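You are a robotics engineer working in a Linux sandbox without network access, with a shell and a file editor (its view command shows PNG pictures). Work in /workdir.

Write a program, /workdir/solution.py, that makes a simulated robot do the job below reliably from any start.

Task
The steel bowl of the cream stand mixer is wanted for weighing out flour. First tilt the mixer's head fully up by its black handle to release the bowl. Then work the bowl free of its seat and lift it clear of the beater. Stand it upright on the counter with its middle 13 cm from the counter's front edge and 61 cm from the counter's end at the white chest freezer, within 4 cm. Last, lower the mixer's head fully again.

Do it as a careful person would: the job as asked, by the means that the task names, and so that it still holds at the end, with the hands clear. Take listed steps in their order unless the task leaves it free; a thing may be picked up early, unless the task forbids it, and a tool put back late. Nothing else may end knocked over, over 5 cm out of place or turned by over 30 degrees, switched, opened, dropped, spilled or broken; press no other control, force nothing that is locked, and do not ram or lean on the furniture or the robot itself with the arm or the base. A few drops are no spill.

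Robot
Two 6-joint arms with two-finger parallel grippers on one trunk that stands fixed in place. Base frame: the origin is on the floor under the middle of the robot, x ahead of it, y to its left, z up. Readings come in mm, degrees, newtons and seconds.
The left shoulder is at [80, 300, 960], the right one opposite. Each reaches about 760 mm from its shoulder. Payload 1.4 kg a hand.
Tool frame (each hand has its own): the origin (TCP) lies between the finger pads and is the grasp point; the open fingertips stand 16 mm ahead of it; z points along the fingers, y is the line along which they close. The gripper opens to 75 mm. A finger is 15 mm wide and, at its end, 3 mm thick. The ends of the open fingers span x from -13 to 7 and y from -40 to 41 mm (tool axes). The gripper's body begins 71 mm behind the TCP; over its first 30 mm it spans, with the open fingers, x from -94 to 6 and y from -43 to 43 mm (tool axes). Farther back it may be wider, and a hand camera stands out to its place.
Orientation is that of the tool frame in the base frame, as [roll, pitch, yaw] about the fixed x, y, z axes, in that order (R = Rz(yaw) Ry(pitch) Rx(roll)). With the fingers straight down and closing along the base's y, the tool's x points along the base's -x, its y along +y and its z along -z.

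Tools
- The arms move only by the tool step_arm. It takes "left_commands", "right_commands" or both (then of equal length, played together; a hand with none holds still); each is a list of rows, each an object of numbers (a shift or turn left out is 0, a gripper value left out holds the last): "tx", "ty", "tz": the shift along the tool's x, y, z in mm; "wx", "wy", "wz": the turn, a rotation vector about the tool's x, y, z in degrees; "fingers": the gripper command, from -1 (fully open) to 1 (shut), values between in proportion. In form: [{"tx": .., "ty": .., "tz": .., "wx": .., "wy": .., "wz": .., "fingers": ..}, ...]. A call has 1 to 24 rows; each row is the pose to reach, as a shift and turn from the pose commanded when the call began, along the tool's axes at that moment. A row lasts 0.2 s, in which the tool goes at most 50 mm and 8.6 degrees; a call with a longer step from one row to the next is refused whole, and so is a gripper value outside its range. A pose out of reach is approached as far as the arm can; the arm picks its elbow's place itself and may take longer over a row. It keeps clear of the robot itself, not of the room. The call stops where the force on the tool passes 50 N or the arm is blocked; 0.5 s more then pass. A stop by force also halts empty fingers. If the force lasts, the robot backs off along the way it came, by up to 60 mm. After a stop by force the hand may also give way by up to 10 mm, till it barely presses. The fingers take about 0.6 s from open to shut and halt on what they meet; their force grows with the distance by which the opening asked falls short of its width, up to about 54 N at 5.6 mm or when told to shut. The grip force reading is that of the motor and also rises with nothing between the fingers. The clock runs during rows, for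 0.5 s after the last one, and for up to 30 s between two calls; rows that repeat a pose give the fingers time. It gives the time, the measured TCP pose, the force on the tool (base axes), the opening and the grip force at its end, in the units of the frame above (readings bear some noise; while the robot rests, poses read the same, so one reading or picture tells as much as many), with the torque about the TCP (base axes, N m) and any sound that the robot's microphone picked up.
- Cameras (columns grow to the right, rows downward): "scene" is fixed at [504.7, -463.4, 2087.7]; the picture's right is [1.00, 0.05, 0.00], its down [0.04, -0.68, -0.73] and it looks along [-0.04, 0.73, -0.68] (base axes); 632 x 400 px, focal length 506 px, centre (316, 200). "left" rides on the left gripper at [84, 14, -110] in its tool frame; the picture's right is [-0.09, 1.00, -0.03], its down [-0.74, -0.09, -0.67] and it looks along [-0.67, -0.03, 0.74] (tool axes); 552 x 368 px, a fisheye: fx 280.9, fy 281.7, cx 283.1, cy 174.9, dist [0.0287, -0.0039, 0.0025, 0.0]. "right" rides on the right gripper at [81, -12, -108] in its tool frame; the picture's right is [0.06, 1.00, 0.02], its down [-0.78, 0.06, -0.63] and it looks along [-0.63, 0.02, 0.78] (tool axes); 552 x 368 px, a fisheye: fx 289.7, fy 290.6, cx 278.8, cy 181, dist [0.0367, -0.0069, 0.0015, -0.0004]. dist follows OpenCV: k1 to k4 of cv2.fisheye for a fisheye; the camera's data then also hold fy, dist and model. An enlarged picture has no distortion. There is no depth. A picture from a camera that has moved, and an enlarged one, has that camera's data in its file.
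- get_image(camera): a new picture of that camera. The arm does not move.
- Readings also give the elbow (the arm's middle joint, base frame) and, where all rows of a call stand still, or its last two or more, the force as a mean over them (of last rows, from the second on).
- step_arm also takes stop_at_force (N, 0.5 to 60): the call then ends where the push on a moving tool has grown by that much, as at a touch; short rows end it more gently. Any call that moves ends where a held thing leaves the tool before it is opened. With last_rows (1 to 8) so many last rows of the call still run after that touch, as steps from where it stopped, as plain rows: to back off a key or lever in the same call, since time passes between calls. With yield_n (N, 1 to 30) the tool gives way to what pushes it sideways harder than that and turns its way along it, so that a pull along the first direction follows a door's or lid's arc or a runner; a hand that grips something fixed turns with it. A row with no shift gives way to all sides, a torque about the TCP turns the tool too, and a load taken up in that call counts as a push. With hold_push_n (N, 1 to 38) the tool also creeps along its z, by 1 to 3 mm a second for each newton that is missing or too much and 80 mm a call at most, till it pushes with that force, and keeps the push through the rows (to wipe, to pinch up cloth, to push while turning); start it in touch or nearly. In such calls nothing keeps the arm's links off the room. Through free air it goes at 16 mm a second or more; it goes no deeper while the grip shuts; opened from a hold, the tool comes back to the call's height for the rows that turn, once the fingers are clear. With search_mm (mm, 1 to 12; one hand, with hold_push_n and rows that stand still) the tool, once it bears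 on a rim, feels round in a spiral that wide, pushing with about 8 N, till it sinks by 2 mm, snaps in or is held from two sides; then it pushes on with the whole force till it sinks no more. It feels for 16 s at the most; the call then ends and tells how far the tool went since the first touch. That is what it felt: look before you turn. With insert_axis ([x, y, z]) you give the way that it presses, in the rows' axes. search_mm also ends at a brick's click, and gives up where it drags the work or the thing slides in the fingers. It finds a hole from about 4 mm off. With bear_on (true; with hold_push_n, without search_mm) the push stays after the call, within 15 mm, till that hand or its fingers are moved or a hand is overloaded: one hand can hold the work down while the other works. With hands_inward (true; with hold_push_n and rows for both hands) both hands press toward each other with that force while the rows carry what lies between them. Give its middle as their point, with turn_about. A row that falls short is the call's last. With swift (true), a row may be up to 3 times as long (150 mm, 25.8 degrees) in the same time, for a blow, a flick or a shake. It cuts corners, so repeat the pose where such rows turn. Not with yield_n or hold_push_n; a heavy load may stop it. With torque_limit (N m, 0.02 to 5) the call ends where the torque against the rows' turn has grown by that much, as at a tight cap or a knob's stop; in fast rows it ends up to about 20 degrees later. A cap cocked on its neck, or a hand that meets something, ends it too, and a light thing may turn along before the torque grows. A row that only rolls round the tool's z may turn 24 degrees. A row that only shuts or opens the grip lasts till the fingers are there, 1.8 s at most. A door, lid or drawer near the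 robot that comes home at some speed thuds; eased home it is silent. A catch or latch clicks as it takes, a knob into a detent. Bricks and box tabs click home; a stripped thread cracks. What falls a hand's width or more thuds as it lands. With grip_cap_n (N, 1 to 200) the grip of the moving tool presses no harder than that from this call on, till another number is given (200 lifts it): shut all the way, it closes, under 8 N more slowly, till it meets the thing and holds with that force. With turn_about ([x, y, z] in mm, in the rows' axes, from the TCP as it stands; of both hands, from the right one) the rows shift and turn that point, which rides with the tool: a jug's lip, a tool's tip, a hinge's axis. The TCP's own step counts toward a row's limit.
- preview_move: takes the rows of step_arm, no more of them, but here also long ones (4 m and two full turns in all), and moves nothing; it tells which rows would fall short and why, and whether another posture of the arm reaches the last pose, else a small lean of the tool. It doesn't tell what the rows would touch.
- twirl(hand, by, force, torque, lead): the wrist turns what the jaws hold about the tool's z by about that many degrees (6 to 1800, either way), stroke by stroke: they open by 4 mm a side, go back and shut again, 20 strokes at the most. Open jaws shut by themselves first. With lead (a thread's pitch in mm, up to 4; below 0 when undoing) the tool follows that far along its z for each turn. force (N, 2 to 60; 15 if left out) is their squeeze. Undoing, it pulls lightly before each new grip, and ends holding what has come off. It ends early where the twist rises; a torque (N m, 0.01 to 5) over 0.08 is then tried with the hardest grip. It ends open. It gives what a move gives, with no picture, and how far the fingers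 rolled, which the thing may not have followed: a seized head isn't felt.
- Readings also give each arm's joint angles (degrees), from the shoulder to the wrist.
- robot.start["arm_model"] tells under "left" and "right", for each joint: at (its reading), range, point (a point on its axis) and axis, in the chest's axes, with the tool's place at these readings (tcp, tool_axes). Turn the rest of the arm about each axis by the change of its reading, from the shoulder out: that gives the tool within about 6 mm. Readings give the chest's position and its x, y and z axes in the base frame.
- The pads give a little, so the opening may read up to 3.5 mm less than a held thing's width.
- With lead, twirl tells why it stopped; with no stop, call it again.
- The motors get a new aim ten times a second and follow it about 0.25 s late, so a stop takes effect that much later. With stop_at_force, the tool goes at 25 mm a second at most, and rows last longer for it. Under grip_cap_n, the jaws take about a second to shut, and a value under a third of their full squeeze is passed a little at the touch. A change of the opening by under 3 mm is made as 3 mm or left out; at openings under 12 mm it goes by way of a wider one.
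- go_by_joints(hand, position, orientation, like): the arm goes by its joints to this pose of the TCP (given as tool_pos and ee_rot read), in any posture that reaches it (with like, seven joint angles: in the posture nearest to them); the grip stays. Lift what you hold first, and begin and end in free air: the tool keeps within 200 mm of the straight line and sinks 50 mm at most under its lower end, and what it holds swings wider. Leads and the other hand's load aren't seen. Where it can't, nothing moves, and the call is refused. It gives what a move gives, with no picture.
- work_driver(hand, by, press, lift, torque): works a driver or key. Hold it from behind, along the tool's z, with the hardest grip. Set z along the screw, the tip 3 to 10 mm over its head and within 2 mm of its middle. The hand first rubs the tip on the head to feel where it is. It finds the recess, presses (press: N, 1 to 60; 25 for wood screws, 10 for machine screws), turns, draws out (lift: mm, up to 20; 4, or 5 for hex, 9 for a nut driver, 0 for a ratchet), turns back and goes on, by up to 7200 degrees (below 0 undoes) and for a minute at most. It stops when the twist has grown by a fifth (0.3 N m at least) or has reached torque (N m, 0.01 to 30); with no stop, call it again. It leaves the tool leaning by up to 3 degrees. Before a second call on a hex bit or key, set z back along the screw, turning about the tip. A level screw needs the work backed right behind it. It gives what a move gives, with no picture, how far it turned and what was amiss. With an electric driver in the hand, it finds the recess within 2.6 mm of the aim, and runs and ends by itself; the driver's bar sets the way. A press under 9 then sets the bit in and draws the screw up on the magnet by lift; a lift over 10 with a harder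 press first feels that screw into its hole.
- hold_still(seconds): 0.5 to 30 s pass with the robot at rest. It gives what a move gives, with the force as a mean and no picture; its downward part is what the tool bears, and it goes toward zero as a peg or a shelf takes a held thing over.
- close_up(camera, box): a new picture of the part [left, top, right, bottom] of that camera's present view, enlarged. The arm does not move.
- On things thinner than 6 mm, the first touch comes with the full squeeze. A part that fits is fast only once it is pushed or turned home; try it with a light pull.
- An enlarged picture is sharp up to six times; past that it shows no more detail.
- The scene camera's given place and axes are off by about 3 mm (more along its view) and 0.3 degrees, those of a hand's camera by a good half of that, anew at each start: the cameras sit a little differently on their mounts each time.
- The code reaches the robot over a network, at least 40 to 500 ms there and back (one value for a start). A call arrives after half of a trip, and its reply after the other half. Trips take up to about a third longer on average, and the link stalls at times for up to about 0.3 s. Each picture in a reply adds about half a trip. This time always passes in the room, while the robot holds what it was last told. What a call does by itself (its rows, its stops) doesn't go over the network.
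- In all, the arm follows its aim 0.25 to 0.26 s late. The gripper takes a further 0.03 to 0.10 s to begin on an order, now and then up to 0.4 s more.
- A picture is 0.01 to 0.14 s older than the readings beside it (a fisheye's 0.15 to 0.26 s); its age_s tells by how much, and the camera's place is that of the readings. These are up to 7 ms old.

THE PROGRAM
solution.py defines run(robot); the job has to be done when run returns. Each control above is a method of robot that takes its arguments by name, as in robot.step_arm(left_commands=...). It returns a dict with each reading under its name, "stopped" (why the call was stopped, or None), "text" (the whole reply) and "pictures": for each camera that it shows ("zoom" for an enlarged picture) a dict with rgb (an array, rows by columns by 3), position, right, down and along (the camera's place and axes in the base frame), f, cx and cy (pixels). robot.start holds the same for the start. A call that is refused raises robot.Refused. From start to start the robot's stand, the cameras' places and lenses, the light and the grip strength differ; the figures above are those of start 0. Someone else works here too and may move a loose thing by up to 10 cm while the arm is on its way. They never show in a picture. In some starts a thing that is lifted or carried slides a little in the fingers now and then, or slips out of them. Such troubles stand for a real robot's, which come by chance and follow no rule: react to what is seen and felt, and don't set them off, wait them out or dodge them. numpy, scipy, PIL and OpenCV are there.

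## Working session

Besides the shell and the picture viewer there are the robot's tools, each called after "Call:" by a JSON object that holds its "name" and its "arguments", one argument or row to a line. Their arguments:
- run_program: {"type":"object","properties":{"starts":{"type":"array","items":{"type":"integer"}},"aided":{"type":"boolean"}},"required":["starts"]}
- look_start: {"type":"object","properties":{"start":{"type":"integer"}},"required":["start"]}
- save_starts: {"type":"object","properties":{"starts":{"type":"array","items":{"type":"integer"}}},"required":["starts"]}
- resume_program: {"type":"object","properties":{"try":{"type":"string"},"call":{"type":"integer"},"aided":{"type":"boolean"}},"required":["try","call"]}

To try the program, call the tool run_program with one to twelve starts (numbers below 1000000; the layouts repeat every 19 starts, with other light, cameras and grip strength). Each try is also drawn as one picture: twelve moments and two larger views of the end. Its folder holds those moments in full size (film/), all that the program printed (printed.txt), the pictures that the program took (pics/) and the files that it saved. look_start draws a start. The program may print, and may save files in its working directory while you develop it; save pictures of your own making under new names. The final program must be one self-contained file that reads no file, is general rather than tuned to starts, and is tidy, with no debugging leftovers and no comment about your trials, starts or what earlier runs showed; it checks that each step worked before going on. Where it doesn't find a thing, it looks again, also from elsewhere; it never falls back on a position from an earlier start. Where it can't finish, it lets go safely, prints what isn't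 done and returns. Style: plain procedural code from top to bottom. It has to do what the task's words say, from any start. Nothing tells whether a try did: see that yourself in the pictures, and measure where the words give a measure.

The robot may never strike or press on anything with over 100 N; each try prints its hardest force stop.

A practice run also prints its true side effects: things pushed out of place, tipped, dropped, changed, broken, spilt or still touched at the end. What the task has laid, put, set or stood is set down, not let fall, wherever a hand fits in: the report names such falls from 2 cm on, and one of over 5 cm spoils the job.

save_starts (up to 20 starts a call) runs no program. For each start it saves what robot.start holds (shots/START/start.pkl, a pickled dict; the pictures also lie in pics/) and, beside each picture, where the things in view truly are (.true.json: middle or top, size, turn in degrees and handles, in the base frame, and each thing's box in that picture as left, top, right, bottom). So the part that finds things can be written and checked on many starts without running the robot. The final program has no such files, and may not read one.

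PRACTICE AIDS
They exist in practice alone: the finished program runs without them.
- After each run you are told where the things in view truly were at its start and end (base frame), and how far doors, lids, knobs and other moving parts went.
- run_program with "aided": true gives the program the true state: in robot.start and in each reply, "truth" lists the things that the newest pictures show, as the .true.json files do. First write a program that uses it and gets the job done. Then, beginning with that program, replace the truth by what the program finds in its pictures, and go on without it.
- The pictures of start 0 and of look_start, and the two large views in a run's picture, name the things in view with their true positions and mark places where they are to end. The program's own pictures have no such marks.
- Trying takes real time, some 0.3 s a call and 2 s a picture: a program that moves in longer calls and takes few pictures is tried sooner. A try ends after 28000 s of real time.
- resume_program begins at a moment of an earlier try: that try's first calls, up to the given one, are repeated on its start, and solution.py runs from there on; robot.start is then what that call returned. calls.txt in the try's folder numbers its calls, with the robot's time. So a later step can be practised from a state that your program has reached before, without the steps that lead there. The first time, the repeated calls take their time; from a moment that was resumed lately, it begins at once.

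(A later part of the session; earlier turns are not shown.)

```bash
cd /workdir && wc -l parts/*.py && cat parts/a_base.py
```

```text
  336 parts/a_base.py
  263 parts/b_vision.py
  107 parts/c_find.py
  128 parts/d_counter.py
  105 parts/f_head.py
  215 parts/g_bowl.py
   24 parts/h_run.py
    4 parts/w_note.py
   19 parts/x_bowl.py
   34 parts/x_common.py
   48 parts/x_explore.py
   49 parts/x_log.py
    5 parts/x_shots.py
 1337 total
"""Tilt the mixer's head up, stand its bowl on the counter, and lower the head again.

Lengths are in mm, angles in degrees. A pose is a 4 x 4 matrix in the robot's base frame.
The mixer's own frame has its origin on the counter under the middle of its foot, x to the
right of someone who faces it, y toward its back and z up.
"""
import itertools
from types import SimpleNamespace

import cv2
import numpy as np
from scipy.spatial import ConvexHull
from scipy.spatial.transform import Rotation

# The robot's arm.
UPPER_ARM, FOREARM, FOREARM_CRANK, WRIST_LINK = 264.0, 252.2, np.radians(13.76), 74.0
WRIST_TO_TCP = np.array([44.0, 0.0, 166.3])
JOINT_LOW = np.array([-148.0, -88.0, 18.0, -88.0, 2.0, -118.0])
JOINT_HIGH = np.array([173.0, 118.0, 175.0, 88.0, 178.0, 118.0])
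STIFFNESS = np.array([80.0, 80.0, 80.0, 12.0, 10.0, 10.0])
MOST_DROOP = np.array([4.0, 6.0, 6.0, 10.0, 10.0, 10.0])
SIDE = {"left": 1, "right": -1}
OTHER = {"left": "right", "right": "left"}
SHOULDER = {hand: np.array([60.0, 300.0 * side, 960.0]) for hand, side in SIDE.items()}
UP, NOTHING = np.array([0.0, 0.0, 1.0]), np.zeros(3)

# The mixer's shape, in its own frame, with the head down.
HINGE = np.array([0.0, 135.0, 232.0])
BAR = np.array([0.0, -168.0, 287.5])
FULL_TILT = 50.0
SEAT = np.array([0.0, -95.0, 41.0])
BOWL_RADIUS, BOWL_HEIGHT = 99.0, 150.0
WORKTOP_HEIGHT, TOP_THICKNESS = 880.0, 38.0

# The job.
FROM_FRONT, FROM_END = 130.0, 610.0
STAND_OFF = 70.0
REST_HEIGHT = 1030.0


# ---------------------------------------------------------------- poses

def shift(x, y=None, z=None):
    pose = np.eye(4)
    pose[:3, 3] = x if y is None else (x, y, z)
    return pose


def turn(x=0.0, y=0.0, z=0.0):
    pose = np.eye(4)
    pose[:3, :3] = cv2.Rodrigues(np.radians([x, y, z]).astype(float))[0]
    return pose


def turn_of(pose):
    return Rotation.from_matrix(pose[:3, :3]).as_rotvec(degrees=True)


def about(point, motion):
    return shift(point) @ motion @ shift(-np.asarray(point))


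def inverse(pose):
    return np.linalg.inv(pose)


def apply(pose, points):
    return np.asarray(points, float) @ pose[:3, :3].T + pose[:3, 3]


def length(vectors):
    return np.linalg.norm(vectors, axis=-1)


def unit(vectors):
    return vectors / (length(vectors)[..., None] + 1e-12)


def nudged(pose, offset):
    """The pose shifted by offset[:3] and turned in place by offset[3:], in base axes."""
    return shift(offset[:3]) @ about(pose[:3, 3], turn(*offset[3:])) @ pose


def offset_between(start, end):
    return np.r_[end[:3, 3] - start[:3, 3], turn_of(end @ inverse(start))]


def line(start, end, step=20.0, step_turn=5.0):
    """Poses on the straight way from start (left out) to end."""
    offset = offset_between(start, end)
    count = int(max(length(offset[:3]) / step, length(offset[3:]) / step_turn)) + 1
    return [nudged(start, offset * k / count) for k in range(1, count + 1)]


def head_pose(mixer, tilt):
    return mixer @ about(HINGE, turn(x=-tilt))


# ---------------------------------------------------------------- the arm's geometry

def joints_for(hand, poses):
    """Joint angles for tool poses, and how far inside the arm's limits they lie."""
    side, poses = SIDE[hand], np.asarray(poses)
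    tool_x, tool_y, tool_z, tcp = (poses[..., :3, k] for k in range(4))
    wrist = tcp - poses[..., :3, :3] @ WRIST_TO_TCP - SHOULDER[hand]
    swing = np.arctan2(wrist[..., 1], wrist[..., 0])
    ahead = unit(wrist * [1, 1, 0])
    pitch = np.arctan2(-tool_z[..., 2], (tool_z * ahead).sum(-1))
    bend = np.arcsin(np.clip((tool_z * np.cross(UP, ahead)).sum(-1), -1, 1))
    top = ahead * np.sin(pitch)[..., None] + UP * np.cos(pitch)[..., None]
    roll = np.arctan2((tool_y * top).sum(-1), -(tool_x * top).sum(-1))
    out = length(wrist[..., :2]) - 20 - WRIST_LINK * np.cos(pitch)
    high = wrist[..., 2] + WRIST_LINK * np.sin(pitch)
    spare = UPPER_ARM + FOREARM - np.hypot(out, high)
    span = np.clip(np.hypot(out, high), 20, UPPER_ARM + FOREARM - 1e-6)
    upper = np.arctan2(high, out) + np.arccos(
        (UPPER_ARM ** 2 + span ** 2 - FOREARM ** 2) / (2 * UPPER_ARM * span))
    elbow = FOREARM_CRANK + np.arccos(
        (span ** 2 - UPPER_ARM ** 2 - FOREARM ** 2) / (2 * UPPER_ARM * FOREARM))
    joints = np.degrees(np.stack([-side * swing, np.pi / 2 - upper, elbow, pitch + upper - elbow,
                                  np.pi / 2 + side * bend, -side * roll], -1))
    margin = np.minimum(joints - JOINT_LOW, JOINT_HIGH - joints).min(-1)
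    return joints, np.min([margin, spare, length(wrist[..., :2]) - 70], 0)


def arm_at(hand, joints):
    """Tool poses for rows of joint angles, with elbow, wrist joint and wrist motor."""
    side, q = SIDE[hand], np.radians(np.atleast_2d(joints)).T[..., None]
    ahead = np.cos(q[0]) * [1, 0, 0] - side * np.sin(q[0]) * [0, 1, 0]
    across = np.cross(UP, ahead)
    slope, pitch = q[1] + q[2] - FOREARM_CRANK, q[1] + q[2] + q[3] - np.pi / 2
    elbow = SHOULDER[hand] + 20 * ahead + UPPER_ARM * (np.sin(q[1]) * ahead + np.cos(q[1]) * UP)
    knuckle = elbow + FOREARM * (np.sin(slope) * ahead + np.cos(slope) * UP)
    link, top = np.cos(pitch) * ahead - np.sin(pitch) * UP, np.sin(pitch) * ahead + np.cos(pitch) * UP
    bend, roll = side * (q[4] - np.pi / 2), -side * q[5]
    tool_z = np.cos(bend) * link + np.sin(bend) * across
    tool_y = np.cos(roll) * np.cross(top, tool_z) + np.sin(roll) * top
    poses = np.tile(np.eye(4), (len(ahead), 1, 1))
    poses[:, :3, :3] = np.stack([np.cross(tool_y, tool_z), tool_y, tool_z], -1)
    wrist = knuckle + WRIST_LINK * link
    poses[:, :3, 3] = wrist + poses[:, :3, :3] @ WRIST_TO_TCP
    return poses, elbow, knuckle, wrist + 68 * top


def arm_balls(hand, joints, opening, fingers=True):
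    """Middles and radii of balls that cover the arm and the hand."""
    poses, elbow, knuckle, motor = arm_at(hand, joints)
    jaw = [(-12, 16, -52, 18), (-45, 10, -55, 13), (-80, 10, -60, 14), (-15, 18, -70, 18), (-70, 18, -70, 18)]
    if fingers:
        jaw += [(-3, 3, 10, 7), (-7, 6, -8, 10), (-10, 10, -28, 14)]
    balls = [(x, side * (opening / 2 + y), z, r) for x, y, z, r in jaw for side in (1, -1)]
    balls += [(x, y, -88, 22) for x in (-74, -14) for y in (-24, 24)]
    balls += [(-44, 0, -120, 34), (-44, 0, -165, 36), (-85, 0, -100, 20),
              (20, 0, -110, 14), (50, 0, -110, 16), (84, 0, -110, 30)]
    balls = np.array(balls, float)
    hand_middles = np.einsum("nij,kj->nki", poses[:, :3, :3], balls[:, :3]) + poses[:, None, :3, 3]
    upper = [elbow + (SHOULDER[hand] - elbow) * k / 5 for k in range(1, 4)]
    arm_middles = np.stack([motor] + [knuckle + (elbow - knuckle) * k / 5 for k in range(6)] + upper, 1)
    return np.concatenate([hand_middles, arm_middles], 1), np.r_[balls[:, 3], np.full(10, 42.0)]


def box_distance(points, low, high):
    outside = np.maximum(np.asarray(low) - points, points - np.asarray(high))
    return length(np.maximum(outside, 0)) + np.minimum(outside.max(-1), 0)


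def drum_distance(points, foot, radius, height):
    local = points - foot
    flat = np.stack([length(local[..., :2]), local[..., 2]], -1)
    return box_distance(flat, (-radius, 0), (radius, height))


def room_distance(job, points, tilt, bowl):
    """Distance of points from the counter, the mixer, its neighbours' strip and the bowl."""
    local = apply(inverse(job.mixer), points)
    on_head = apply(inverse(head_pose(job.mixer, tilt)), points)
    distances = [local[..., 2],
                 box_distance(local, (-127, -175, 0), (127, 175, 45)),
                 box_distance(local, (-65, 45, 0), (65, 175, 240)),
                 box_distance(local, (135, -30, 0), (2000, 400, 400)),
                 box_distance(on_head, (-62, -143, 228), (62, 170, 350)),
                 box_distance(on_head, BAR - (40, 6, 6), BAR + (40, 30, 6)),
                 drum_distance(on_head, (0, -70, 200), 48, 40),
                 length(on_head - (0, -70, 135)) - 50,
                 length(on_head - (0, -70, 96)) - 22]
    if bowl is not None:
        distances.append(drum_distance(apply(inverse(bowl), points), (0, 0, 0), 104, BOWL_HEIGHT))
    return np.min(distances, 0)


def clearance(job, hand, joints, opening, tilt, bowl, fingers=True):
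    """For each row of joint angles, the least gap between the arm and the room."""
    middles, radii = arm_balls(hand, joints, opening, fingers)
    return (room_distance(job, middles, tilt, bowl) - radii).min(-1)


def bend_under(hand, joints, point, force):
    """How far a force at a point of the tool turns the soft joints, and how far the point yields."""
    poses = arm_at(hand, joints + np.vstack([np.zeros(6), 0.01 * np.eye(6)]))[0]
    places = poses[:, :3, :3] @ point + poses[:, :3, 3]
    levers = (places[1:] - places[0]) / np.radians(0.01)
    bend = levers @ force / (1000 * STIFFNESS)
    return np.degrees(bend), bend @ levers


# ---------------------------------------------------------------- moving

def read_pose(job, hand):
    pose = shift(job.reading[hand + "_tool_pos"])
    pose[:3, :3] = Rotation.from_euler("xyz", job.reading[hand + "_ee_rot"], degrees=True).as_matrix()
    return pose


def tool_pose(job, hand):
    """Where the tool is: its reading, less the error that its camera last showed."""
    return nudged(read_pose(job, hand), -job.error[hand])


def joints_now(job, hand):
    return np.delete(job.reading[hand + "_joint angles"], 2)


def opening_now(job, hand):
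    return job.reading[hand + "_grip_width"]


def aim_for(job, hand, pose, force=NOTHING, point=NOTHING):
    """What to command so that the tool rests at the pose while it exerts the force at the point."""
    joints = joints_for(hand, nudged(pose, job.error[hand]))[0]
    joints = joints + job.droop[hand] + bend_under(hand, joints, point, force)[0]
    return arm_at(hand, np.clip(joints, JOINT_LOW, JOINT_HIGH))[0][0]


def command(job, hand, aims, opening=None, **options):
    """Send the hand through the aims, about one row each. False if the robot stopped it."""
    aims = [pose for a, b in zip([job.aim[hand]] + aims, aims) for pose in line(a, b, 45, 8)]
    for first in range(0, len(aims), 24):
        rows, part = [], aims[first:first + 24]
        for pose in part:
            step = inverse(job.aim[hand]) @ pose
            row = dict(zip(("tx", "ty", "tz", "wx", "wy", "wz"), np.r_[step[:3, 3], turn_of(step)].tolist()))
            if opening is not None:
                row["fingers"] = float(1 - opening / 37.5)
            rows.append(row)
        job.reading = job.robot.step_arm(**{hand + "_commands": rows}, **options)
        if job.reading["stopped"]:
            job.aim[hand] = read_pose(job, hand)
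            return False
        job.aim[hand] = part[-1]
    return True


def settle(job, hand, target, force=NOTHING, point=NOTHING, within=2.0):
    """In free air, learn how far the joints hang behind their command until the tool is on target."""
    for _ in range(3):
        miss = offset_between(tool_pose(job, hand), target)
        if max(length(miss[:3]), length(miss[3:])) < within:
            break
        wanted, reached = joints_for(hand, [nudged(target, job.error[hand]), read_pose(job, hand)])[0]
        job.droop[hand] = np.clip(job.droop[hand] + wanted - reached, -MOST_DROOP, MOST_DROOP)
        if not command(job, hand, [aim_for(job, hand, target, force, point)] * 2):
            return False
    return length(offset_between(tool_pose(job, hand), target)[:3]) < within + 6


def go_straight(job, hand, target, step=10.0, opening=None):
    """Take the empty hand along a straight line."""
    return command(job, hand, [aim_for(job, hand, pose) for pose in line(tool_pose(job, hand), target, step)], opening)


def joint_way(stops):
    way = [stops[0]]
    for start, end in zip(stops, stops[1:]):
        way += list(np.linspace(start, end, int(np.abs(end - start).sum() / 6) + 2)[1:])
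    return np.array(way)


def own_gap(job, hand, joints):
    """The least gap between the hand and the rest of the robot on a way through rows of joint angles."""
    middles, radii = arm_balls(hand, joints, 75)
    other = arm_balls(OTHER[hand], joints_now(job, OTHER[hand]), 75)[0][0]
    fixed = np.vstack([other, *SHOULDER.values()])
    body = np.concatenate([middles[:, -4:], np.broadcast_to(fixed, (len(middles), *fixed.shape))], 1)
    return (length(middles[:, :-9, None] - body[:, None]) - radii[:-9, None] - 42).min()


def free_way(job, hand, end, opening, chance):
    """Rows of joint angles from here to the end, bent as little as it takes to keep clear of things."""
    def gap(joints):
        return min(clearance(job, hand, joints, opening, job.tilt, job.bowl).min(), own_gap(job, hand, joints) + 20,
                   joints_for(hand, arm_at(hand, joints)[0])[1].min() + 40)

    start = joints_now(job, hand)
    wanted = min(40, gap([start, end]) - 1)
    best_cost, best = np.inf, None
    for spread in np.linspace(0, 40, 250):
        vias = [np.clip(start + (end - start) * k / 3 + chance.normal(0, spread, 6), JOINT_LOW + 3, JOINT_HIGH - 3)
                for k in (1, 2)]
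        way = joint_way([start, *vias, end])
        lack = max(0, wanted - gap(way))
        cost = length(np.diff(way, axis=0)).sum() + 20 * lack
        if cost < best_cost and lack < max(wanted - 12, 3):
            best_cost, best = cost, way
        if lack == 0:
            break
    return best


def travel(job, hand, target, opening):
    """Take the empty hand through free air to the target, round whatever is in the way."""
    end, chance = joints_for(hand, nudged(target, job.error[hand]))[0], np.random.default_rng(0)
    job.droop[hand] = np.zeros(6)
    for _ in range(3):
        way = free_way(job, hand, end, max(opening, opening_now(job, hand)), chance)
        if way is not None and command(job, hand, list(arm_at(hand, [*way, end])[0]), opening):
            return
    raise RuntimeError("the arm finds no free way")


def park(job, hand, choice=0):
    """Put an idle hand beside its shoulder, fingers down, in the roomiest place or the next."""
    rests = [shift(*SHOULDER[hand][:2], 0) @ turn(z=swing * SIDE[hand]) @ shift(200, 0, REST_HEIGHT) @ turn(y=180)
             for swing in (45, 85, 5, -25)]
    if job.mixer is None:
        go_straight(job, hand, rests[choice], 25)
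        return
    room = np.minimum(clearance(job, hand, joints_for(hand, rests)[0], 40, job.tilt, job.bowl), 100)
    rest = rests[np.argsort(-room, kind="stable")[choice]]
    if length(offset_between(tool_pose(job, hand), rest)[:3]) > 50:
        travel(job, hand, rest, 40)


def reach_for(job, hand, target, opening):
    """Take one hand to the target, once the other is out of its way."""
    park(job, OTHER[hand])
    travel(job, hand, target, opening)
```

```bash
cd /workdir && cat parts/g_bowl.py parts/h_run.py
```

```text
# ---------------------------------------------------------------- moving the bowl

BOWL_WEIGHT, BOWL_MIDDLE = 6.0, (0, 0, 85)
HOVER = 16.0


def rim_grip(azimuth, pitch, way):
    """The tool in the bowl's frame, pinching its wall and slanting down along it."""
    depth = min(24, 71 * np.sin(np.radians(pitch)) - 6 * np.cos(np.radians(pitch)) - 4)
    return (turn(z=azimuth) @ shift(BOWL_RADIUS - 2, 0, BOWL_HEIGHT - depth) @ turn(z=90 * way)
            @ shift(14 - pitch / 5, 0, 0) @ turn(y=90 + pitch))


def off_rim(grip):
    return shift(0, 0, 25) @ grip @ shift(0, 0, -STAND_OFF)


def bowl_way(job, end):
    """Upright poses of the bowl just above its support: toward the front first, then along the counter."""
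    start, stop = inverse(job.goal) @ job.bowl, inverse(job.goal) @ end
    headings = np.unwrap([np.arctan2(pose[1, 0], pose[0, 0]) for pose in (start, stop)])
    (x0, y0), (x1, y1) = start[:2, 3], stop[:2, 3]
    count = int(max(np.hypot(x1 - x0, y1 - y0) / 12, np.degrees(abs(headings[1] - headings[0])) / 4)) + 2
    poses = []
    for part in np.linspace(0, 1, count):
        y = np.interp(part, (0, 0.4, 0.85, 1), (y0, min(y0, y1 - 12), y1 - 12, y1))
        pose = job.goal @ shift(x0 + part * (x1 - x0), y, 0) @ turn(z=np.degrees(np.interp(part, (0, 1), headings)))
        from_foot = box_distance(apply(inverse(job.mixer), pose[:3, 3])[:2], (-127, -175), (127, 175))
        overhang = np.interp(from_foot - 10, *zip(*BOWL_RINGS))
        poses.append(shift(0, 0, HOVER + max(SEAT[2] - overhang, 0)) @ pose)
    return poses


def grip_worth(job, hand, grips, opening):
    """How much reach and room is to spare over the last axis of tool poses; negative if there is none."""
    joints, margin = joints_for(hand, grips)
    gap = clearance(job, hand, joints.reshape(-1, 6), opening, job.tilt, None).reshape(margin.shape)
    return np.minimum(np.minimum(margin - 2, gap - 12), 16).min(-1)


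def plan_carry(job):
    """The hand, the grip on the rim and the bowl's way that have the steepest grip with reach to spare."""
    headings = np.arange(-180, 180, 10)
    ends = np.array([job.goal @ turn(z=heading) @ shift(-9, 0, 0) for heading in headings])
    turns = np.abs([turn_of(inverse(job.bowl) @ end)[2] for end in ends])
    options = []
    for hand, way, pitch in itertools.product(SIDE, (1, -1), range(15, 51, 5)):
        holds = np.array([rim_grip(azimuth, pitch, way) for azimuth in headings])
        at_start, at_end = (grip_worth(job, hand, np.stack([grips, off_rim(grips), shift(0, 0, HOVER) @ grips], 1), 45)
                            for grips in (job.bowl @ holds, job.goal @ holds))
        for k, j in itertools.product(range(36), np.flatnonzero(turns < 125)):
            worth = min(at_start[k], at_end[(k + j + 18) % 36])
            if worth > 0 and not -25 < way * headings[k] < 85:
                options.append((pitch + 4 * np.sqrt(worth) - 0.05 * turns[j], hand, holds[k], j, (pitch, headings[k], way, headings[j], worth)))
    ways = [np.array(bowl_way(job, end)) for end in ends]
    for _, hand, hold, j, info in sorted(options, key=lambda option: -option[0]):
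        ear = np.array([apply(pose, EAR_PATH[1:5]) for pose in ways[j]])
        if room_distance(job, ear, job.tilt, None).min() > 15 and grip_worth(job, hand, ways[j] @ hold, 5) > 0:
            note('carry', hand, info)
            return SimpleNamespace(hand=hand, hold=hold, way=list(ways[j]), end=ends[j])
    raise RuntimeError("no grip reaches both the bowl and its place")


def bowl_quality(fit):
    return fit.share["rim"] + 0.3 * fit.share["belly"]


def bowl_picture(job, bowl, radius=170):
    return close_up(job, apply(bowl, BOWL_MIDDLE), radius)


def fit_bowl(job, picture, bowl, doubt):
    return track(picture, scene_around(job.mixer, job.tilt, bowl), doubt, BOWL_MARKS)


def ear_evidence(job, picture, bowl):
    """Above zero if a shiny rod shows where this bowl would have its ear, below if none does."""
    marks = outline(scene_around(job.mixer, job.tilt, bowl), picture["position"])
    marks = chosen(marks, marks.name == "ear")
    pixels = project(picture, apply(bowl, marks.point[:, None] + np.arange(-12, 2.1, 0.7)[:, None] * marks.outward[:, None]))
    light = np.log(sample(picture["smooth"], pixels).mean(-1) + 25)
    ripple = np.abs(np.diff(light)).sum(1) - np.abs(light[:, 0] - light[:, -1])
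    return np.sum((np.minimum(ripple / 0.7, 1) - 0.5) * (sample(picture["free"], pixels) > 0.99).all(1))


def with_ear_found(job, picture, bowl):
    """The bowl turned to where its ear is. It takes clear evidence to turn it far."""
    heading = max(range(-180, 180, 3),
                  key=lambda turned: ear_evidence(job, picture, bowl @ turn(z=turned)) - min(abs(turned) / 2, 22))
    note('ear', heading)
    return bowl @ turn(z=heading)


def find_bowl(job):
    """Look for the free bowl where it was last, then all over between the mixer and the goal."""
    picture = bowl_picture(job, job.bowl)
    fit = fit_bowl(job, picture, job.bowl, doubts(bowl=15, bowl_height=2, bowl_lean=1))
    note('bowl', bowl_quality(fit), fit.change[7:12], pic=(picture, fit))
    for choice in range(2):
        if bowl_quality(fit) > 0.75:
            break
        for hand in SIDE:
            park(job, hand, choice)
        wide, loose = close_up(job, apply(job.goal, (-130, 30, 90)), 330), doubts(bowl=35, bowl_height=15, bowl_lean=8)
        guesses = [job.goal @ shift(x, y, 20) for x in range(-420, 161, 70) for y in (-70, 0, 70, 140)]
        rough = max((fit_bowl(job, wide, guess, loose) for guess in guesses), key=bowl_quality)
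        picture = bowl_picture(job, rough.bowl)
        fit = fit_bowl(job, picture, rough.bowl, doubts(bowl=15, bowl_height=15, bowl_lean=5))
        note('sought', bowl_quality(fit), (inverse(job.mixer) @ fit.bowl)[:3, 3], pic=(picture, fit))
    if bowl_quality(fit) < 0.6:
        raise RuntimeError("the bowl was not found upright near the mixer")
    job.bowl = with_ear_found(job, picture, fit.bowl)


def take_bowl(job, plan):
    """Close in on the rim under the hand camera's eye and grip it. False if that failed."""
    hand, planned = plan.hand, job.bowl
    reach_for(job, hand, off_rim(job.bowl @ plan.hold), 45)
    fit = look_by_hand(job, hand)[1]
    if fit.share["rim"] < 0.5:
        return False
    job.error[hand] = fit.change[:6]
    job.bowl = job.mixer @ inverse(fit.mixer) @ fit.bowl
    grip = job.bowl @ plan.hold
    if not (settle(job, hand, off_rim(grip), within=4) and go_straight(job, hand, grip, 8) and settle(job, hand, grip)):
        return False
    command(job, hand, [job.aim[hand]] * 4, 0)
    note('shut', opening_now(job, hand))
    return 1.5 < opening_now(job, hand) < 14


def bear_bowl(job, plan, bowls, loads):
    """Move the held bowl through the poses, bearing these shares of its weight. False if it is lost."""
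    middle = apply(inverse(plan.hold), BOWL_MIDDLE)
    aims = [aim_for(job, plan.hand, bowl @ plan.hold, load * BOWL_WEIGHT * UP, middle) for bowl, load in zip(bowls, loads)]
    went = command(job, plan.hand, aims + aims[-1:])
    if went and loads[-1] == 1:
        settle(job, plan.hand, bowls[-1] @ plan.hold, BOWL_WEIGHT * UP, middle, 3)
    job.bowl = tool_pose(job, plan.hand) @ inverse(plan.hold)
    note('bear', offset_between(bowls[-1], job.bowl), job.droop[plan.hand], opening_now(job, plan.hand), job.reading["stopped"])
    return not job.reading["stopped"] and opening_now(job, plan.hand) > 1.5


def watch_hold(job, plan):
    """See how the bowl hangs in the fingers: its height by the hand's camera, the rest from above."""
    above, near = bowl_picture(job, job.bowl), take_picture(job, plan.hand)
    fit = fit_bowl(job, above, job.bowl, doubts(bowl=8, bowl_height=5, bowl_lean=4))
    as_read = read_pose(job, plan.hand) @ inverse(tool_pose(job, plan.hand))
    close = fit_bowl(job, near, as_read @ fit.bowl, doubts(bowl=5, bowl_height=8))
    note('hold', bowl_quality(fit), fit.change[7:12], bowl_quality(close), close.change[7:10], pic=(near, close))
    if bowl_quality(close) > 0.6:
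        fit = fit_bowl(job, above, inverse(as_read) @ close.bowl, doubts(bowl=5, bowl_height=1, bowl_lean=2))
    note('held', bowl_quality(fit), (fit.bowl @ shift(18.5, 0, 75))[:3, 3])
    if bowl_quality(fit) > 0.7:
        job.bowl, plan.hold = fit.bowl, inverse(fit.bowl) @ tool_pose(job, plan.hand)


def set_down(job, plan):
    """Lower the bowl, then ease off until the hand sinks no more: the counter bears it."""
    sink = [plan.way[-1]] * 2 + line(plan.way[-1], shift(0, 0, 3) @ plan.end, 3)
    if not bear_bowl(job, plan, sink, np.linspace(1, 0.95, len(sink))):
        return False
    job.droop[plan.hand], load = plan.idle_droop, 0.9
    for _ in range(4):
        height = job.bowl[2, 3]
        standing = shift(0, 0, height - plan.end[2, 3]) @ plan.end
        if not bear_bowl(job, plan, [standing] * 6, np.linspace(load, 0, 6)):
            return False
        load = 0
        if job.bowl[2, 3] > height - 4:
            break
    return True


def carry_bowl(job, plan):
    """Lift the bowl off its support, carry it low to the goal and stand it there. False if it was lost."""
    plan.idle_droop = job.droop[plan.hand]
    rise = [job.bowl] * 3 + line(job.bowl, plan.way[0], 4)
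    if not bear_bowl(job, plan, rise, np.minimum(np.arange(1, len(rise) + 1) / 4, 1)):
        return False
    for leg in np.array_split(plan.way, 1 + len(plan.way) // 16):
        watch_hold(job, plan)
        if not bear_bowl(job, plan, [leg[0], *leg], np.ones(len(leg) + 1)):
            return False
    watch_hold(job, plan)
    return set_down(job, plan)


def leave_bowl(job, plan):
    command(job, plan.hand, [aim_for(job, plan.hand, tool_pose(job, plan.hand))] * 3, 40)
    go_straight(job, plan.hand, off_rim(tool_pose(job, plan.hand)))


def bowl_miss(job):
    """How far the bowl is from standing upright at the goal."""
    local = inverse(job.goal) @ job.bowl
    standing = local[2, 2] > np.cos(np.radians(6)) and abs(local[2, 3]) < 15
    return length(apply(local, (9, 0, 0))[:2]) if standing else np.inf


def move_bowl(job):
    find_bowl(job)
    for _ in range(6):
        if bowl_miss(job) < 16:
            return
        plan = plan_carry(job)
        if take_bowl(job, plan) and carry_bowl(job, plan):
            job.bowl = plan.end
        leave_bowl(job, plan)
        find_bowl(job)
        note('miss', bowl_miss(job))
    if bowl_miss(job) > 30:
        raise RuntimeError("the bowl does not stand at its place")


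# ---------------------------------------------------------------- the job

def new_job(robot, reading):
    job = SimpleNamespace(robot=robot, reading=reading, mixer=None, tilt=0.0, bowl=None, goal=None, overview=None,
                          front=SimpleNamespace(seen=0, frame=None), end=SimpleNamespace(seen=0, frame=None),
                          error={hand: np.zeros(6) for hand in SIDE}, droop={hand: np.zeros(6) for hand in SIDE})
    job.aim = {hand: read_pose(job, hand) for hand in SIDE}
    return job


def run(robot):
    job = new_job(robot, robot.start)
    for hand in SIDE:
        here = read_pose(job, hand)
        go_straight(job, hand, shift(0, 0, max(REST_HEIGHT - 20 - here[2, 3], 0)) @ here, 25)
    find_mixer(job)
    find_goal(job)
    tilt_head(job, FULL_TILT)
    move_bowl(job)
    tilt_head(job, 0.0)
    for hand in SIDE:
        park(job, hand)
```

```bash
cd /workdir && cat parts/b_vision.py parts/c_find.py
```

```text
# ---------------------------------------------------------------- what the mixer looks like

# The corners of the right half of each part; the left half is their mirror image.
HEAD_CORNERS = [(46.3, 157.6, 351.8), (45.7, 169.4, 343.6), (52.2, -87.0, 348.6), (61.9, 147.5, 344.3),
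                (60.3, -90.8, 344.8), (58.5, 160.6, 342.5), (58.6, 157.9, 269.8), (62.2, 111.4, 236.5),
                (54.1, 136.7, 231.3), (61.9, -104.4, 235.3), (42.7, -129.0, 228.0), (46.7, -140.6, 235.3),
                (58.9, -133.0, 235.9), (58.6, -133.4, 308.5), (40.1, -143.5, 316.8)]
FOOT_CORNERS = [(121, 162, -7.5), (89, 174, 6), (126, -135, -3.5), (85, -171, -1), (122.5, 123, 35),
                (91, 170.5, 30), (123, -130, 25), (116, -162.5, 18), (113.5, 162, 27), (95, -160, 38)]
COLUMN_CORNERS = [(70.5, 69, 7.5), (53.5, 150.5, 34.5), (51, 60.5, 229), (49.5, 147, 231)]
HANDLE_PATH = [(34.2, -150.7, 287.7), (33.7, -161.7, 287.7), (27.7, -168.2, 287.5)]
# The bowl as (radius, height), and the loop on its side, here called its ear.
BOWL_RINGS = [(44.2, 0.0), (69.1, 24.7), (86.0, 44.0), (93.5, 70.3), (99.4, 92.4), (100.0, 149.0)]
EAR_PATH = np.array([(102.0, 0, 135), (118, 0, 135), (130, 0, 118), (129, 0, 72), (118, 0, 60), (94, 0, 58)])
ROD_RADIUS = 5.0
# Whether a part is darker than what is seen beside it, or may be darker or brighter.
DARK, EITHER = 1, 0


def ring(radius, height, count=48):
    angles = np.arange(count) * 2 * np.pi / count
    return np.stack([radius * np.cos(angles), radius * np.sin(angles), np.full(count, height)], 1)


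def mirrored(corners):
    return np.vstack([corners, np.array(corners)[::-1] * [-1, 1, 1]]).astype(float)


def solid(name, part, shade, corners):
    faces = np.unique(ConvexHull(corners).equations.round(4), axis=0)
    return SimpleNamespace(name=name, part=part, shade=shade, corners=corners, faces=faces)


SOLIDS = [solid("head", "head", EITHER, mirrored(HEAD_CORNERS)),
          solid("hub", "head", DARK, np.vstack([ring(43.2, z, 20) for z in (206.2, 229.4)]) + [0, -71.5, 0]),
          solid("foot", "body", DARK, mirrored(FOOT_CORNERS)),
          solid("column", "body", DARK, mirrored(COLUMN_CORNERS)),
          solid("belly", "bowl", EITHER, np.vstack([ring(*size, 32) for size in BOWL_RINGS]))]


def silhouette(corners, eye):
    """The edges that outline a convex solid as seen from the eye, clockwise."""
    rays = corners - eye
    along = unit(unit(rays).mean(0))
    right = unit(np.cross(along, UP))
    flat = np.stack([rays @ right, rays @ np.cross(along, right)], 1) / np.maximum(rays @ along, 1)[:, None]
    loop = corners[ConvexHull(flat).vertices]
    return loop, np.roll(loop, -1, 0)


def spread_along(starts, ends, spacing):
    """Evenly spaced points on the edges, with the edges' directions."""
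    reached = np.cumsum(length(ends - starts))
    places = np.arange(spacing / 2, reached[-1], spacing)
    edge = np.searchsorted(reached, places)
    ways = unit(ends - starts)[edge]
    return ends[edge] - ways * (reached[edge] - places)[:, None], ways


def ray_span(faces, eye, points):
    """Where the rays to the points enter and leave a convex solid, in mm beyond each point."""
    rates = unit(points - eye) @ faces[:, :3].T + 1e-12
    hits = -(faces[:, :3] @ eye + faces[:, 3]) / rates - length(points - eye)[:, None]
    return np.where(rates < 0, hits, -np.inf).max(1), np.where(rates > 0, hits, np.inf).min(1)


def part_poses(scene):
    return {"body": scene.mixer, "head": head_pose(scene.mixer, scene.tilt), "bowl": scene.bowl}


def outline(scene, eye, spacing=8.0):
    """Points on the edges of mixer and bowl that the eye can see, each in its part's frame."""
    poses = part_poses(scene)
    eyes = {part: apply(inverse(pose), eye) for part, pose in poses.items()}
    groups = []
    for body in SOLIDS:
        starts, ends = silhouette(body.corners, eyes[body.part])
        points, ways = spread_along(starts, ends, spacing)
        keep = (points[:, 2] < BOWL_HEIGHT - 8) | (body.part != "bowl")
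        groups.append((body.name, body.part, body.shade, points[keep], unit(np.cross(ways, points - eyes[body.part]))[keep]))
    for name, part, shade, path in (("handle", "head", DARK, mirrored(HANDLE_PATH)), ("ear", "bowl", EITHER, EAR_PATH)):
        points, ways = spread_along(path[:-1], path[1:], spacing / 2.5)
        for side in (1, -1):
            outward = side * unit(np.cross(ways, points - eyes[part]))
            groups.append((name, part, shade, points + ROD_RADIUS * outward, outward))
    rim = ring(BOWL_RADIUS, BOWL_HEIGHT - 1, int(700 / spacing))
    groups.append(("rim", "bowl", EITHER, rim, unit(np.cross(np.cross(UP, rim), rim - eyes["bowl"]))))
    name, part, shade = (np.repeat([group[k] for group in groups], [len(group[3]) for group in groups]) for k in range(3))
    marks = SimpleNamespace(name=name, part=part, shade=shade, point=np.vstack([group[3] for group in groups]),
                            outward=np.vstack([group[4] for group in groups]))
    world = placed(scene, marks.part, marks.point)
    nearest, backdrop = np.full(len(name), np.inf), np.full(len(name), EITHER)
    for body in SOLIDS:
        enters, leaves = ray_span(body.faces, eyes[body.part], apply(inverse(poses[body.part]), world))
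        own = (name == body.name) | ((name == "rim") & (body.part == "bowl"))
        first = (enters < leaves) & (enters < nearest) & ~own
        nearest[first], backdrop[first] = enters[first], body.shade
    return chosen(marks, (nearest > -3) & ((shade != DARK) | (backdrop != DARK)))


def chosen(marks, which):
    return SimpleNamespace(**{key: value[which] for key, value in vars(marks).items()})


def placed(scene, parts, points):
    world = np.empty_like(points)
    for part, pose in part_poses(scene).items():
        world[parts == part] = apply(pose, points[parts == part])
    return world


# ---------------------------------------------------------------- pictures

def project(picture, points):
    rays = np.asarray(points, float) - picture["position"]
    x, y, z = (rays @ picture[axis] for axis in ("right", "down", "along"))
    if picture.get("model") == "fisheye":
        angle = np.arctan2(np.hypot(x, y), z)
        scale = angle * np.polyval(np.r_[picture["dist"][::-1], 1], angle ** 2) / (np.hypot(x, y) + 1e-9)
    else:
        scale = 1 / np.maximum(z, 1e-3)
    return np.stack([picture["cx"] + picture["f"] * scale * x,
                     picture["cy"] + picture.get("fy", picture["f"]) * scale * y], -1) - 0.5


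def sample(image, pixels):
    """The image's values at the pixels; zero outside it."""
    shape = pixels.shape[:-1] + image.shape[2:]
    if pixels.size == 0:
        return np.zeros(shape)
    grid = np.asarray(pixels, np.float32).reshape(-1, pixels.shape[-2], 2)
    return cv2.remap(image, grid, None, cv2.INTER_LINEAR).reshape(shape)


def prepare(job, picture, camera):
    """Add to a picture its smoothed colours and the mask of what the robot itself leaves free."""
    free = np.zeros(picture["rgb"].shape[:2], np.uint8)
    free[3:-3, 3:-3] = 1
    if picture.get("model") == "fisheye":
        free &= cv2.erode((cv2.blur(picture["rgb"].max(2), (5, 5)) > 2).astype(np.uint8), np.ones((15, 15)))
    for hand in SIDE:
        if hand == camera:
            half, tool = opening_now(job, hand) / 2, read_pose(job, hand)
            finger = [(x, half + y, 18) for x in (-14, 8) for y in (-2, 6)]
            finger += [(x, half + y, -60) for x in (-60, 8) for y in (-2, 38)]
            body = [(x, y, z) for x in (-94, 10) for y in (-48, 0, 48) for z in (-58, -130)]
            for corners in (finger, np.array(finger) * [1, -1, 1], body):
                cv2.fillConvexPoly(free, cv2.convexHull(project(picture, apply(tool, corners)).astype(np.int32)), 0)
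        elif camera == "scene":
            middles, radii = arm_balls(hand, joints_now(job, hand), opening_now(job, hand))
            sizes = picture["f"] * radii / length(middles[0] - picture["position"])
            for pixel, size in zip(project(picture, middles[0]), sizes):
                cv2.circle(free, tuple(np.clip(pixel, -1e5, 1e5).astype(int).tolist()), int(size), 0, -1)
    smooth = cv2.GaussianBlur(picture["rgb"].astype(np.float32), (0, 0), 0.8)
    return dict(picture, free=free.astype(np.float32), smooth=smooth)


def edge_offsets(picture, pixels, normals, shade, reach):
    """How far along each normal the best edge lies, and how distinct it is (0 to 1)."""
    steps = np.arange(-int(reach) - 2, int(reach) + 3)
    spots = pixels[:, None] + steps[:, None] * normals[:, None]
    sideways = (normals[:, ::-1] * [1, -1])[:, None]
    colours = sum(sample(picture["smooth"], spots + k * sideways) for k in (-1.5, 0, 1.5)) / 3
    change = colours[:, 2:] - colours[:, :-2]
    slope = np.where(shade[:, None] == EITHER, length(change) / 1.73, shade[:, None] * change.mean(-1))
    peaks = (slope[:, 1:-1] >= slope[:, :-2]) & (slope[:, 1:-1] > slope[:, 2:])
    contrast = np.maximum(slope[:, 1:-1] - 2, 0) / (colours[:, 2:-2].mean(-1) + 30)
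    distinct = peaks * (sample(picture["free"], spots[:, 2:-2]) > 0.99) * contrast / (contrast + 0.08)
    rows = np.arange(len(pixels))
    best = (distinct * np.exp(-0.5 * (steps[2:-2] / reach) ** 2)).argmax(1)
    before, at, after = (slope[rows, best + k] for k in range(3))
    fraction = np.clip((after - before) / np.maximum(2 * (2 * at - before - after), 1e-6), -0.5, 0.5)
    return steps[2:-2][best] + fraction, distinct[rows, best]


def edge_distances(picture):
    """Maps of the distance to the nearest edge, for each of 12 directions from dark to bright."""
    light = 100 * np.log(cv2.GaussianBlur(picture["smooth"], (0, 0), 0.8) + 25)
    across, down = cv2.Sobel(light, -1, 1, 0), cv2.Sobel(light, -1, 0, 1)
    edges = (cv2.Canny(across.astype(np.int16), down.astype(np.int16), 18, 40, L2gradient=True) > 0) & (picture["free"] > 0)
    direction = np.arctan2(down.sum(-1), across.sum(-1))
    return np.array([cv2.distanceTransform(np.uint8(~(edges & (np.cos(direction - k * np.pi / 6) > 0.88))), cv2.DIST_L2, 3)
                     for k in range(12)])


def mismatch(picture, maps, pixels, normals, shade, cap):
    """For each row of pixels, how badly they lie on edges of the right kind (0 to 1)."""
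    height, width = picture["free"].shape
    u, v = (np.clip(pixels[..., k] + 0.5, 0, size - 1).astype(int) for k, size in enumerate((width, height)))
    direction = np.round(np.arctan2(normals[:, 1], normals[:, 0]) * 6 / np.pi).astype(int)
    distance = np.minimum(maps[direction % 12, v, u], maps[(direction + 6 * (shade == EITHER)) % 12, v, u])
    return np.where(picture["free"][v, u] > 0, np.minimum(distance / cap, 1), 0.7).mean(-1)


# ---------------------------------------------------------------- fitting the shape to pictures

def varied(scene, change):
    """The scene moved as a whole (6 numbers), its head tilted (1) and its bowl moved (6)."""
    whole = shift(change[:3]) @ about(scene.pivot, turn(*change[3:6]))
    rim = shift(0, 0, BOWL_HEIGHT)
    bowl = nudged(scene.bowl @ rim, change[7:]) @ inverse(rim)
    return SimpleNamespace(mixer=whole @ scene.mixer, tilt=scene.tilt + change[6], bowl=whole @ bowl,
                           pivot=scene.pivot, change=change)


def in_picture(picture, scene, marks):
    """The marks' pixels and their outward normals."""
    pixels = project(picture, placed(scene, marks.part, marks.point))
    beyond = project(picture, placed(scene, marks.part, marks.point + 0.5 * marks.outward))
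    return pixels, unit(beyond - pixels)


def linearised(picture, scene, change, doubt, names, spacing=8.0):
    """The visible marks, their pixels and normals, and how the pixels move with the change."""
    now = varied(scene, change)
    marks = outline(now, picture["position"], spacing)
    marks = chosen(marks, np.isin(marks.name, names))
    pixels, normals = in_picture(picture, now, marks)
    flow = np.zeros(pixels.shape + (len(change),))
    for k in np.flatnonzero(doubt):
        moved = varied(scene, change + 0.01 * np.eye(len(change))[k])
        flow[..., k] = (project(picture, placed(moved, marks.part, marks.point)) - pixels) / 0.01
    return marks, pixels, normals, flow


def search(picture, scene, doubt, names):
    """A rough fit: a crowd of guesses within the doubt, thinned out and narrowed in rounds."""
    maps, chance = edge_distances(picture), np.random.default_rng(0)
    crowd = np.zeros((1, len(doubt)))
    for scatter, cap in ((1.2, 14), (0.5, 12), (0.35, 10), (0.25, 8), (0.15, 6), (0.1, 5), (0.06, 4), (0.04, 3)):
        around = crowd[0]
        marks, pixels, normals, flow = linearised(picture, scene, around * doubt, doubt, names, 12.0)
        if len(pixels) == 0:
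            break
        crowd = np.vstack([crowd, chance.choice(crowd, 3000) + chance.normal(0, scatter, (3000, len(doubt))) * (doubt > 0)])
        guesses = pixels + np.tensordot((crowd - around) * doubt, flow, (1, 2))
        cost = mismatch(picture, maps, guesses, normals, marks.shade, cap) + 0.003 * (crowd ** 2).sum(1)
        crowd = crowd[np.argsort(cost)[:40]]
    return crowd[0] * doubt


def refine(picture, scene, doubt, names, change=np.zeros(13), reaches=(8, 6, 4, 3, 3)):
    """Pull the shape's edges onto those in the picture. Tells which share of each was found."""
    for reach in reaches:
        marks, pixels, normals, flow = linearised(picture, scene, change, doubt, names)
        scale = np.clip(picture["f"] / length(placed(scene, marks.part, marks.point) - picture["position"]), 1, 3)[:, None]
        gaps, distinct = edge_offsets(picture, pixels, normals * scale, marks.shade, reach)
        rows, left = (normals[..., None] * flow).sum(1) * doubt / scale, gaps
        for _ in range(6):
            pull = 0.3 * distinct / (1 + (3 * left / reach) ** 2) ** 2
            step = np.linalg.solve(rows.T * pull @ rows + np.eye(len(doubt)),
                                   rows.T @ (pull * gaps) - change / np.maximum(doubt, 1e-9))
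            left = gaps - rows @ step
        change = change + step * doubt
    fit = varied(scene, change)
    shown, matched = sample(picture["free"], pixels) > 0.99, (np.abs(left) < 1.5) & (distinct > 0.25)
    fit.share = {name: matched[marks.name == name].sum() / max(shown[marks.name == name].sum(), 25) for name in names}
    return fit


def track(picture, scene, doubt, names):
    return refine(picture, scene, doubt, names, search(picture, scene, doubt, names))

# ---------------------------------------------------------------- finding the mixer

MIXER_MARKS = ["head", "hub", "foot", "column", "handle"]
BOWL_MARKS = ["rim", "belly"]


def doubts(place=0, height=0, lean=0, heading=0, tilt=0, bowl=0, bowl_height=0, bowl_lean=0, bowl_heading=0):
    """How far each of the numbers in varied() may be off; those left at 0 are held."""
    return np.array([place, place, height, lean, lean, heading, tilt,
                     bowl, bowl, bowl_height, bowl_lean, bowl_lean, bowl_heading], float)


def scene_around(mixer, tilt=0.0, bowl=None):
    bowl = mixer @ shift(SEAT) if bowl is None else bowl
    return SimpleNamespace(mixer=mixer, tilt=tilt, bowl=bowl, pivot=apply(mixer, (0, 0, 200)))


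def take_picture(job, camera):
    return prepare(job, job.robot.get_image(camera=camera)["pictures"][camera], camera)


def close_up(job, middle, radius):
    """The scene camera's view of a ball, enlarged."""
    size = np.array(job.overview["rgb"].shape[1::-1])
    half = size * min(job.overview["f"] * radius / length(middle - job.overview["position"]) / size[1], 0.49)
    centre = np.clip(project(job.overview, middle), half + 0.5, size - half - 0.5)
    reply = job.robot.close_up(camera="scene", box=np.r_[centre - half, centre + half].tolist())
    return prepare(job, reply["pictures"]["zoom"], "scene")


def mixer_guesses(picture, tilt, count=12):
    """Try the mixer's outline at all places and headings within reach; keep the best."""
    maps, grey = edge_distances(picture), picture["smooth"].mean(2)
    light = np.clip(grey / np.percentile(grey, 60), 0.3, 1)
    grid = np.array(list(itertools.product(np.arange(-90, 91, 12), np.arange(-90, 91, 12), [0])))
    cream = list(itertools.product((-35, 0, 35), (-90, -60, -30, 0, 30), [335]))
    guesses = []
    for x, y in itertools.product(range(190, 900, 190), range(-950, 951, 190)):
        for heading in np.degrees(np.arctan2(y, x)) - 90 + np.arange(-66, 67, 6):
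            mixer = shift(x, y, WORKTOP_HEIGHT) @ turn(z=heading)
            if not sample(picture["free"], project(picture, apply(mixer, (0, 0, 290)) + grid)).any():
                break
            scene = scene_around(mixer, tilt)
            marks = outline(scene, picture["position"], 20.0)
            marks = chosen(marks, np.isin(marks.name, MIXER_MARKS))
            pixels = project(picture, placed(scene, marks.part, marks.point) + grid[:, None])
            inside = placed(scene, marks.part, marks.point - 5 * marks.outward)[marks.shade == DARK]
            cost = (mismatch(picture, maps, pixels, in_picture(picture, scene, marks)[1], marks.shade, 6)
                    + sample(light - 1, project(picture, inside + grid[:, None])).mean(1)
                    - sample(light, project(picture, apply(head_pose(mixer, tilt), cream) + grid[:, None])).mean(1))
            guesses.append((cost.min(), shift(grid[cost.argmin()]) @ mixer))
    return [mixer for _, mixer in sorted(guesses, key=lambda guess: guess[0])[:count]]


def match_quality(fit):
    return fit.share["head"] + fit.share["foot"] + fit.share["handle"]


def spot_mixer(picture, tilt):
    fits = [refine(picture, scene_around(mixer, tilt), doubts(20, 10, 0.3, 6), MIXER_MARKS, reaches=(6, 4, 3, 2, 2))
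            for mixer in mixer_guesses(picture, tilt)]
    return max(fits, key=match_quality)


def closer_fit(job, scene):
    picture = close_up(job, apply(scene.mixer, (0, 0, 190 + scene.tilt)), 270 + scene.tilt)
    return track(picture, scene, doubts(15, 15, 0.3, 3, tilt=4, bowl=10), MIXER_MARKS + BOWL_MARKS)


def find_mixer(job):
    """Seek the mixer all over the scene camera's view, moving the arms out of the way if need be."""
    for attempt in range(3):
        for hand in SIDE if attempt else ():
            park(job, hand, attempt - 1)
        job.overview = take_picture(job, "scene")
        for tilt in (job.tilt, FULL_TILT - job.tilt, FULL_TILT / 2):
            fit = closer_fit(job, spot_mixer(job.overview, tilt))
            note('find', match_quality(fit), fit.tilt)
            if match_quality(fit) > 1.4:
                job.mixer, job.tilt, job.bowl = fit.mixer, fit.tilt, fit.bowl
                return
    raise RuntimeError("the mixer was not found")


def mixer_in_place(job):
    """Look at the mixer and its head from above. False if it had moved and was found anew."""
    fit = closer_fit(job, scene_around(job.mixer, job.tilt, job.bowl))
    moved = length(apply(fit.mixer, BAR) - apply(job.mixer, BAR))
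    note('above', match_quality(fit), moved, fit.tilt)
    if match_quality(fit) > 1.2 and moved < 15:
        job.tilt = fit.tilt
        return True
    find_mixer(job)
    return False


def look_by_hand(job, hand):
    """Fit mixer and bowl to the hand camera's picture. Its shift and turn are the readings' error."""
    picture = take_picture(job, hand)
    scene = scene_around(job.mixer, job.tilt, job.bowl)
    scene.pivot = tool_pose(job, hand)[:3, 3]
    doubt, names = doubts(8, 8, 3, 3, tilt=0.7, bowl=4, bowl_height=2), MIXER_MARKS + BOWL_MARKS
    fits = [track(picture, scene, doubt, names), refine(picture, scene, doubt, names, np.r_[job.error[hand], np.zeros(7)])]
    fit = max(fits, key=lambda fit: sum(fit.share.values()))
    note('hand', fit.change[:10], list(fit.share.values()), pic=(picture, fit))
    return picture, fit
```

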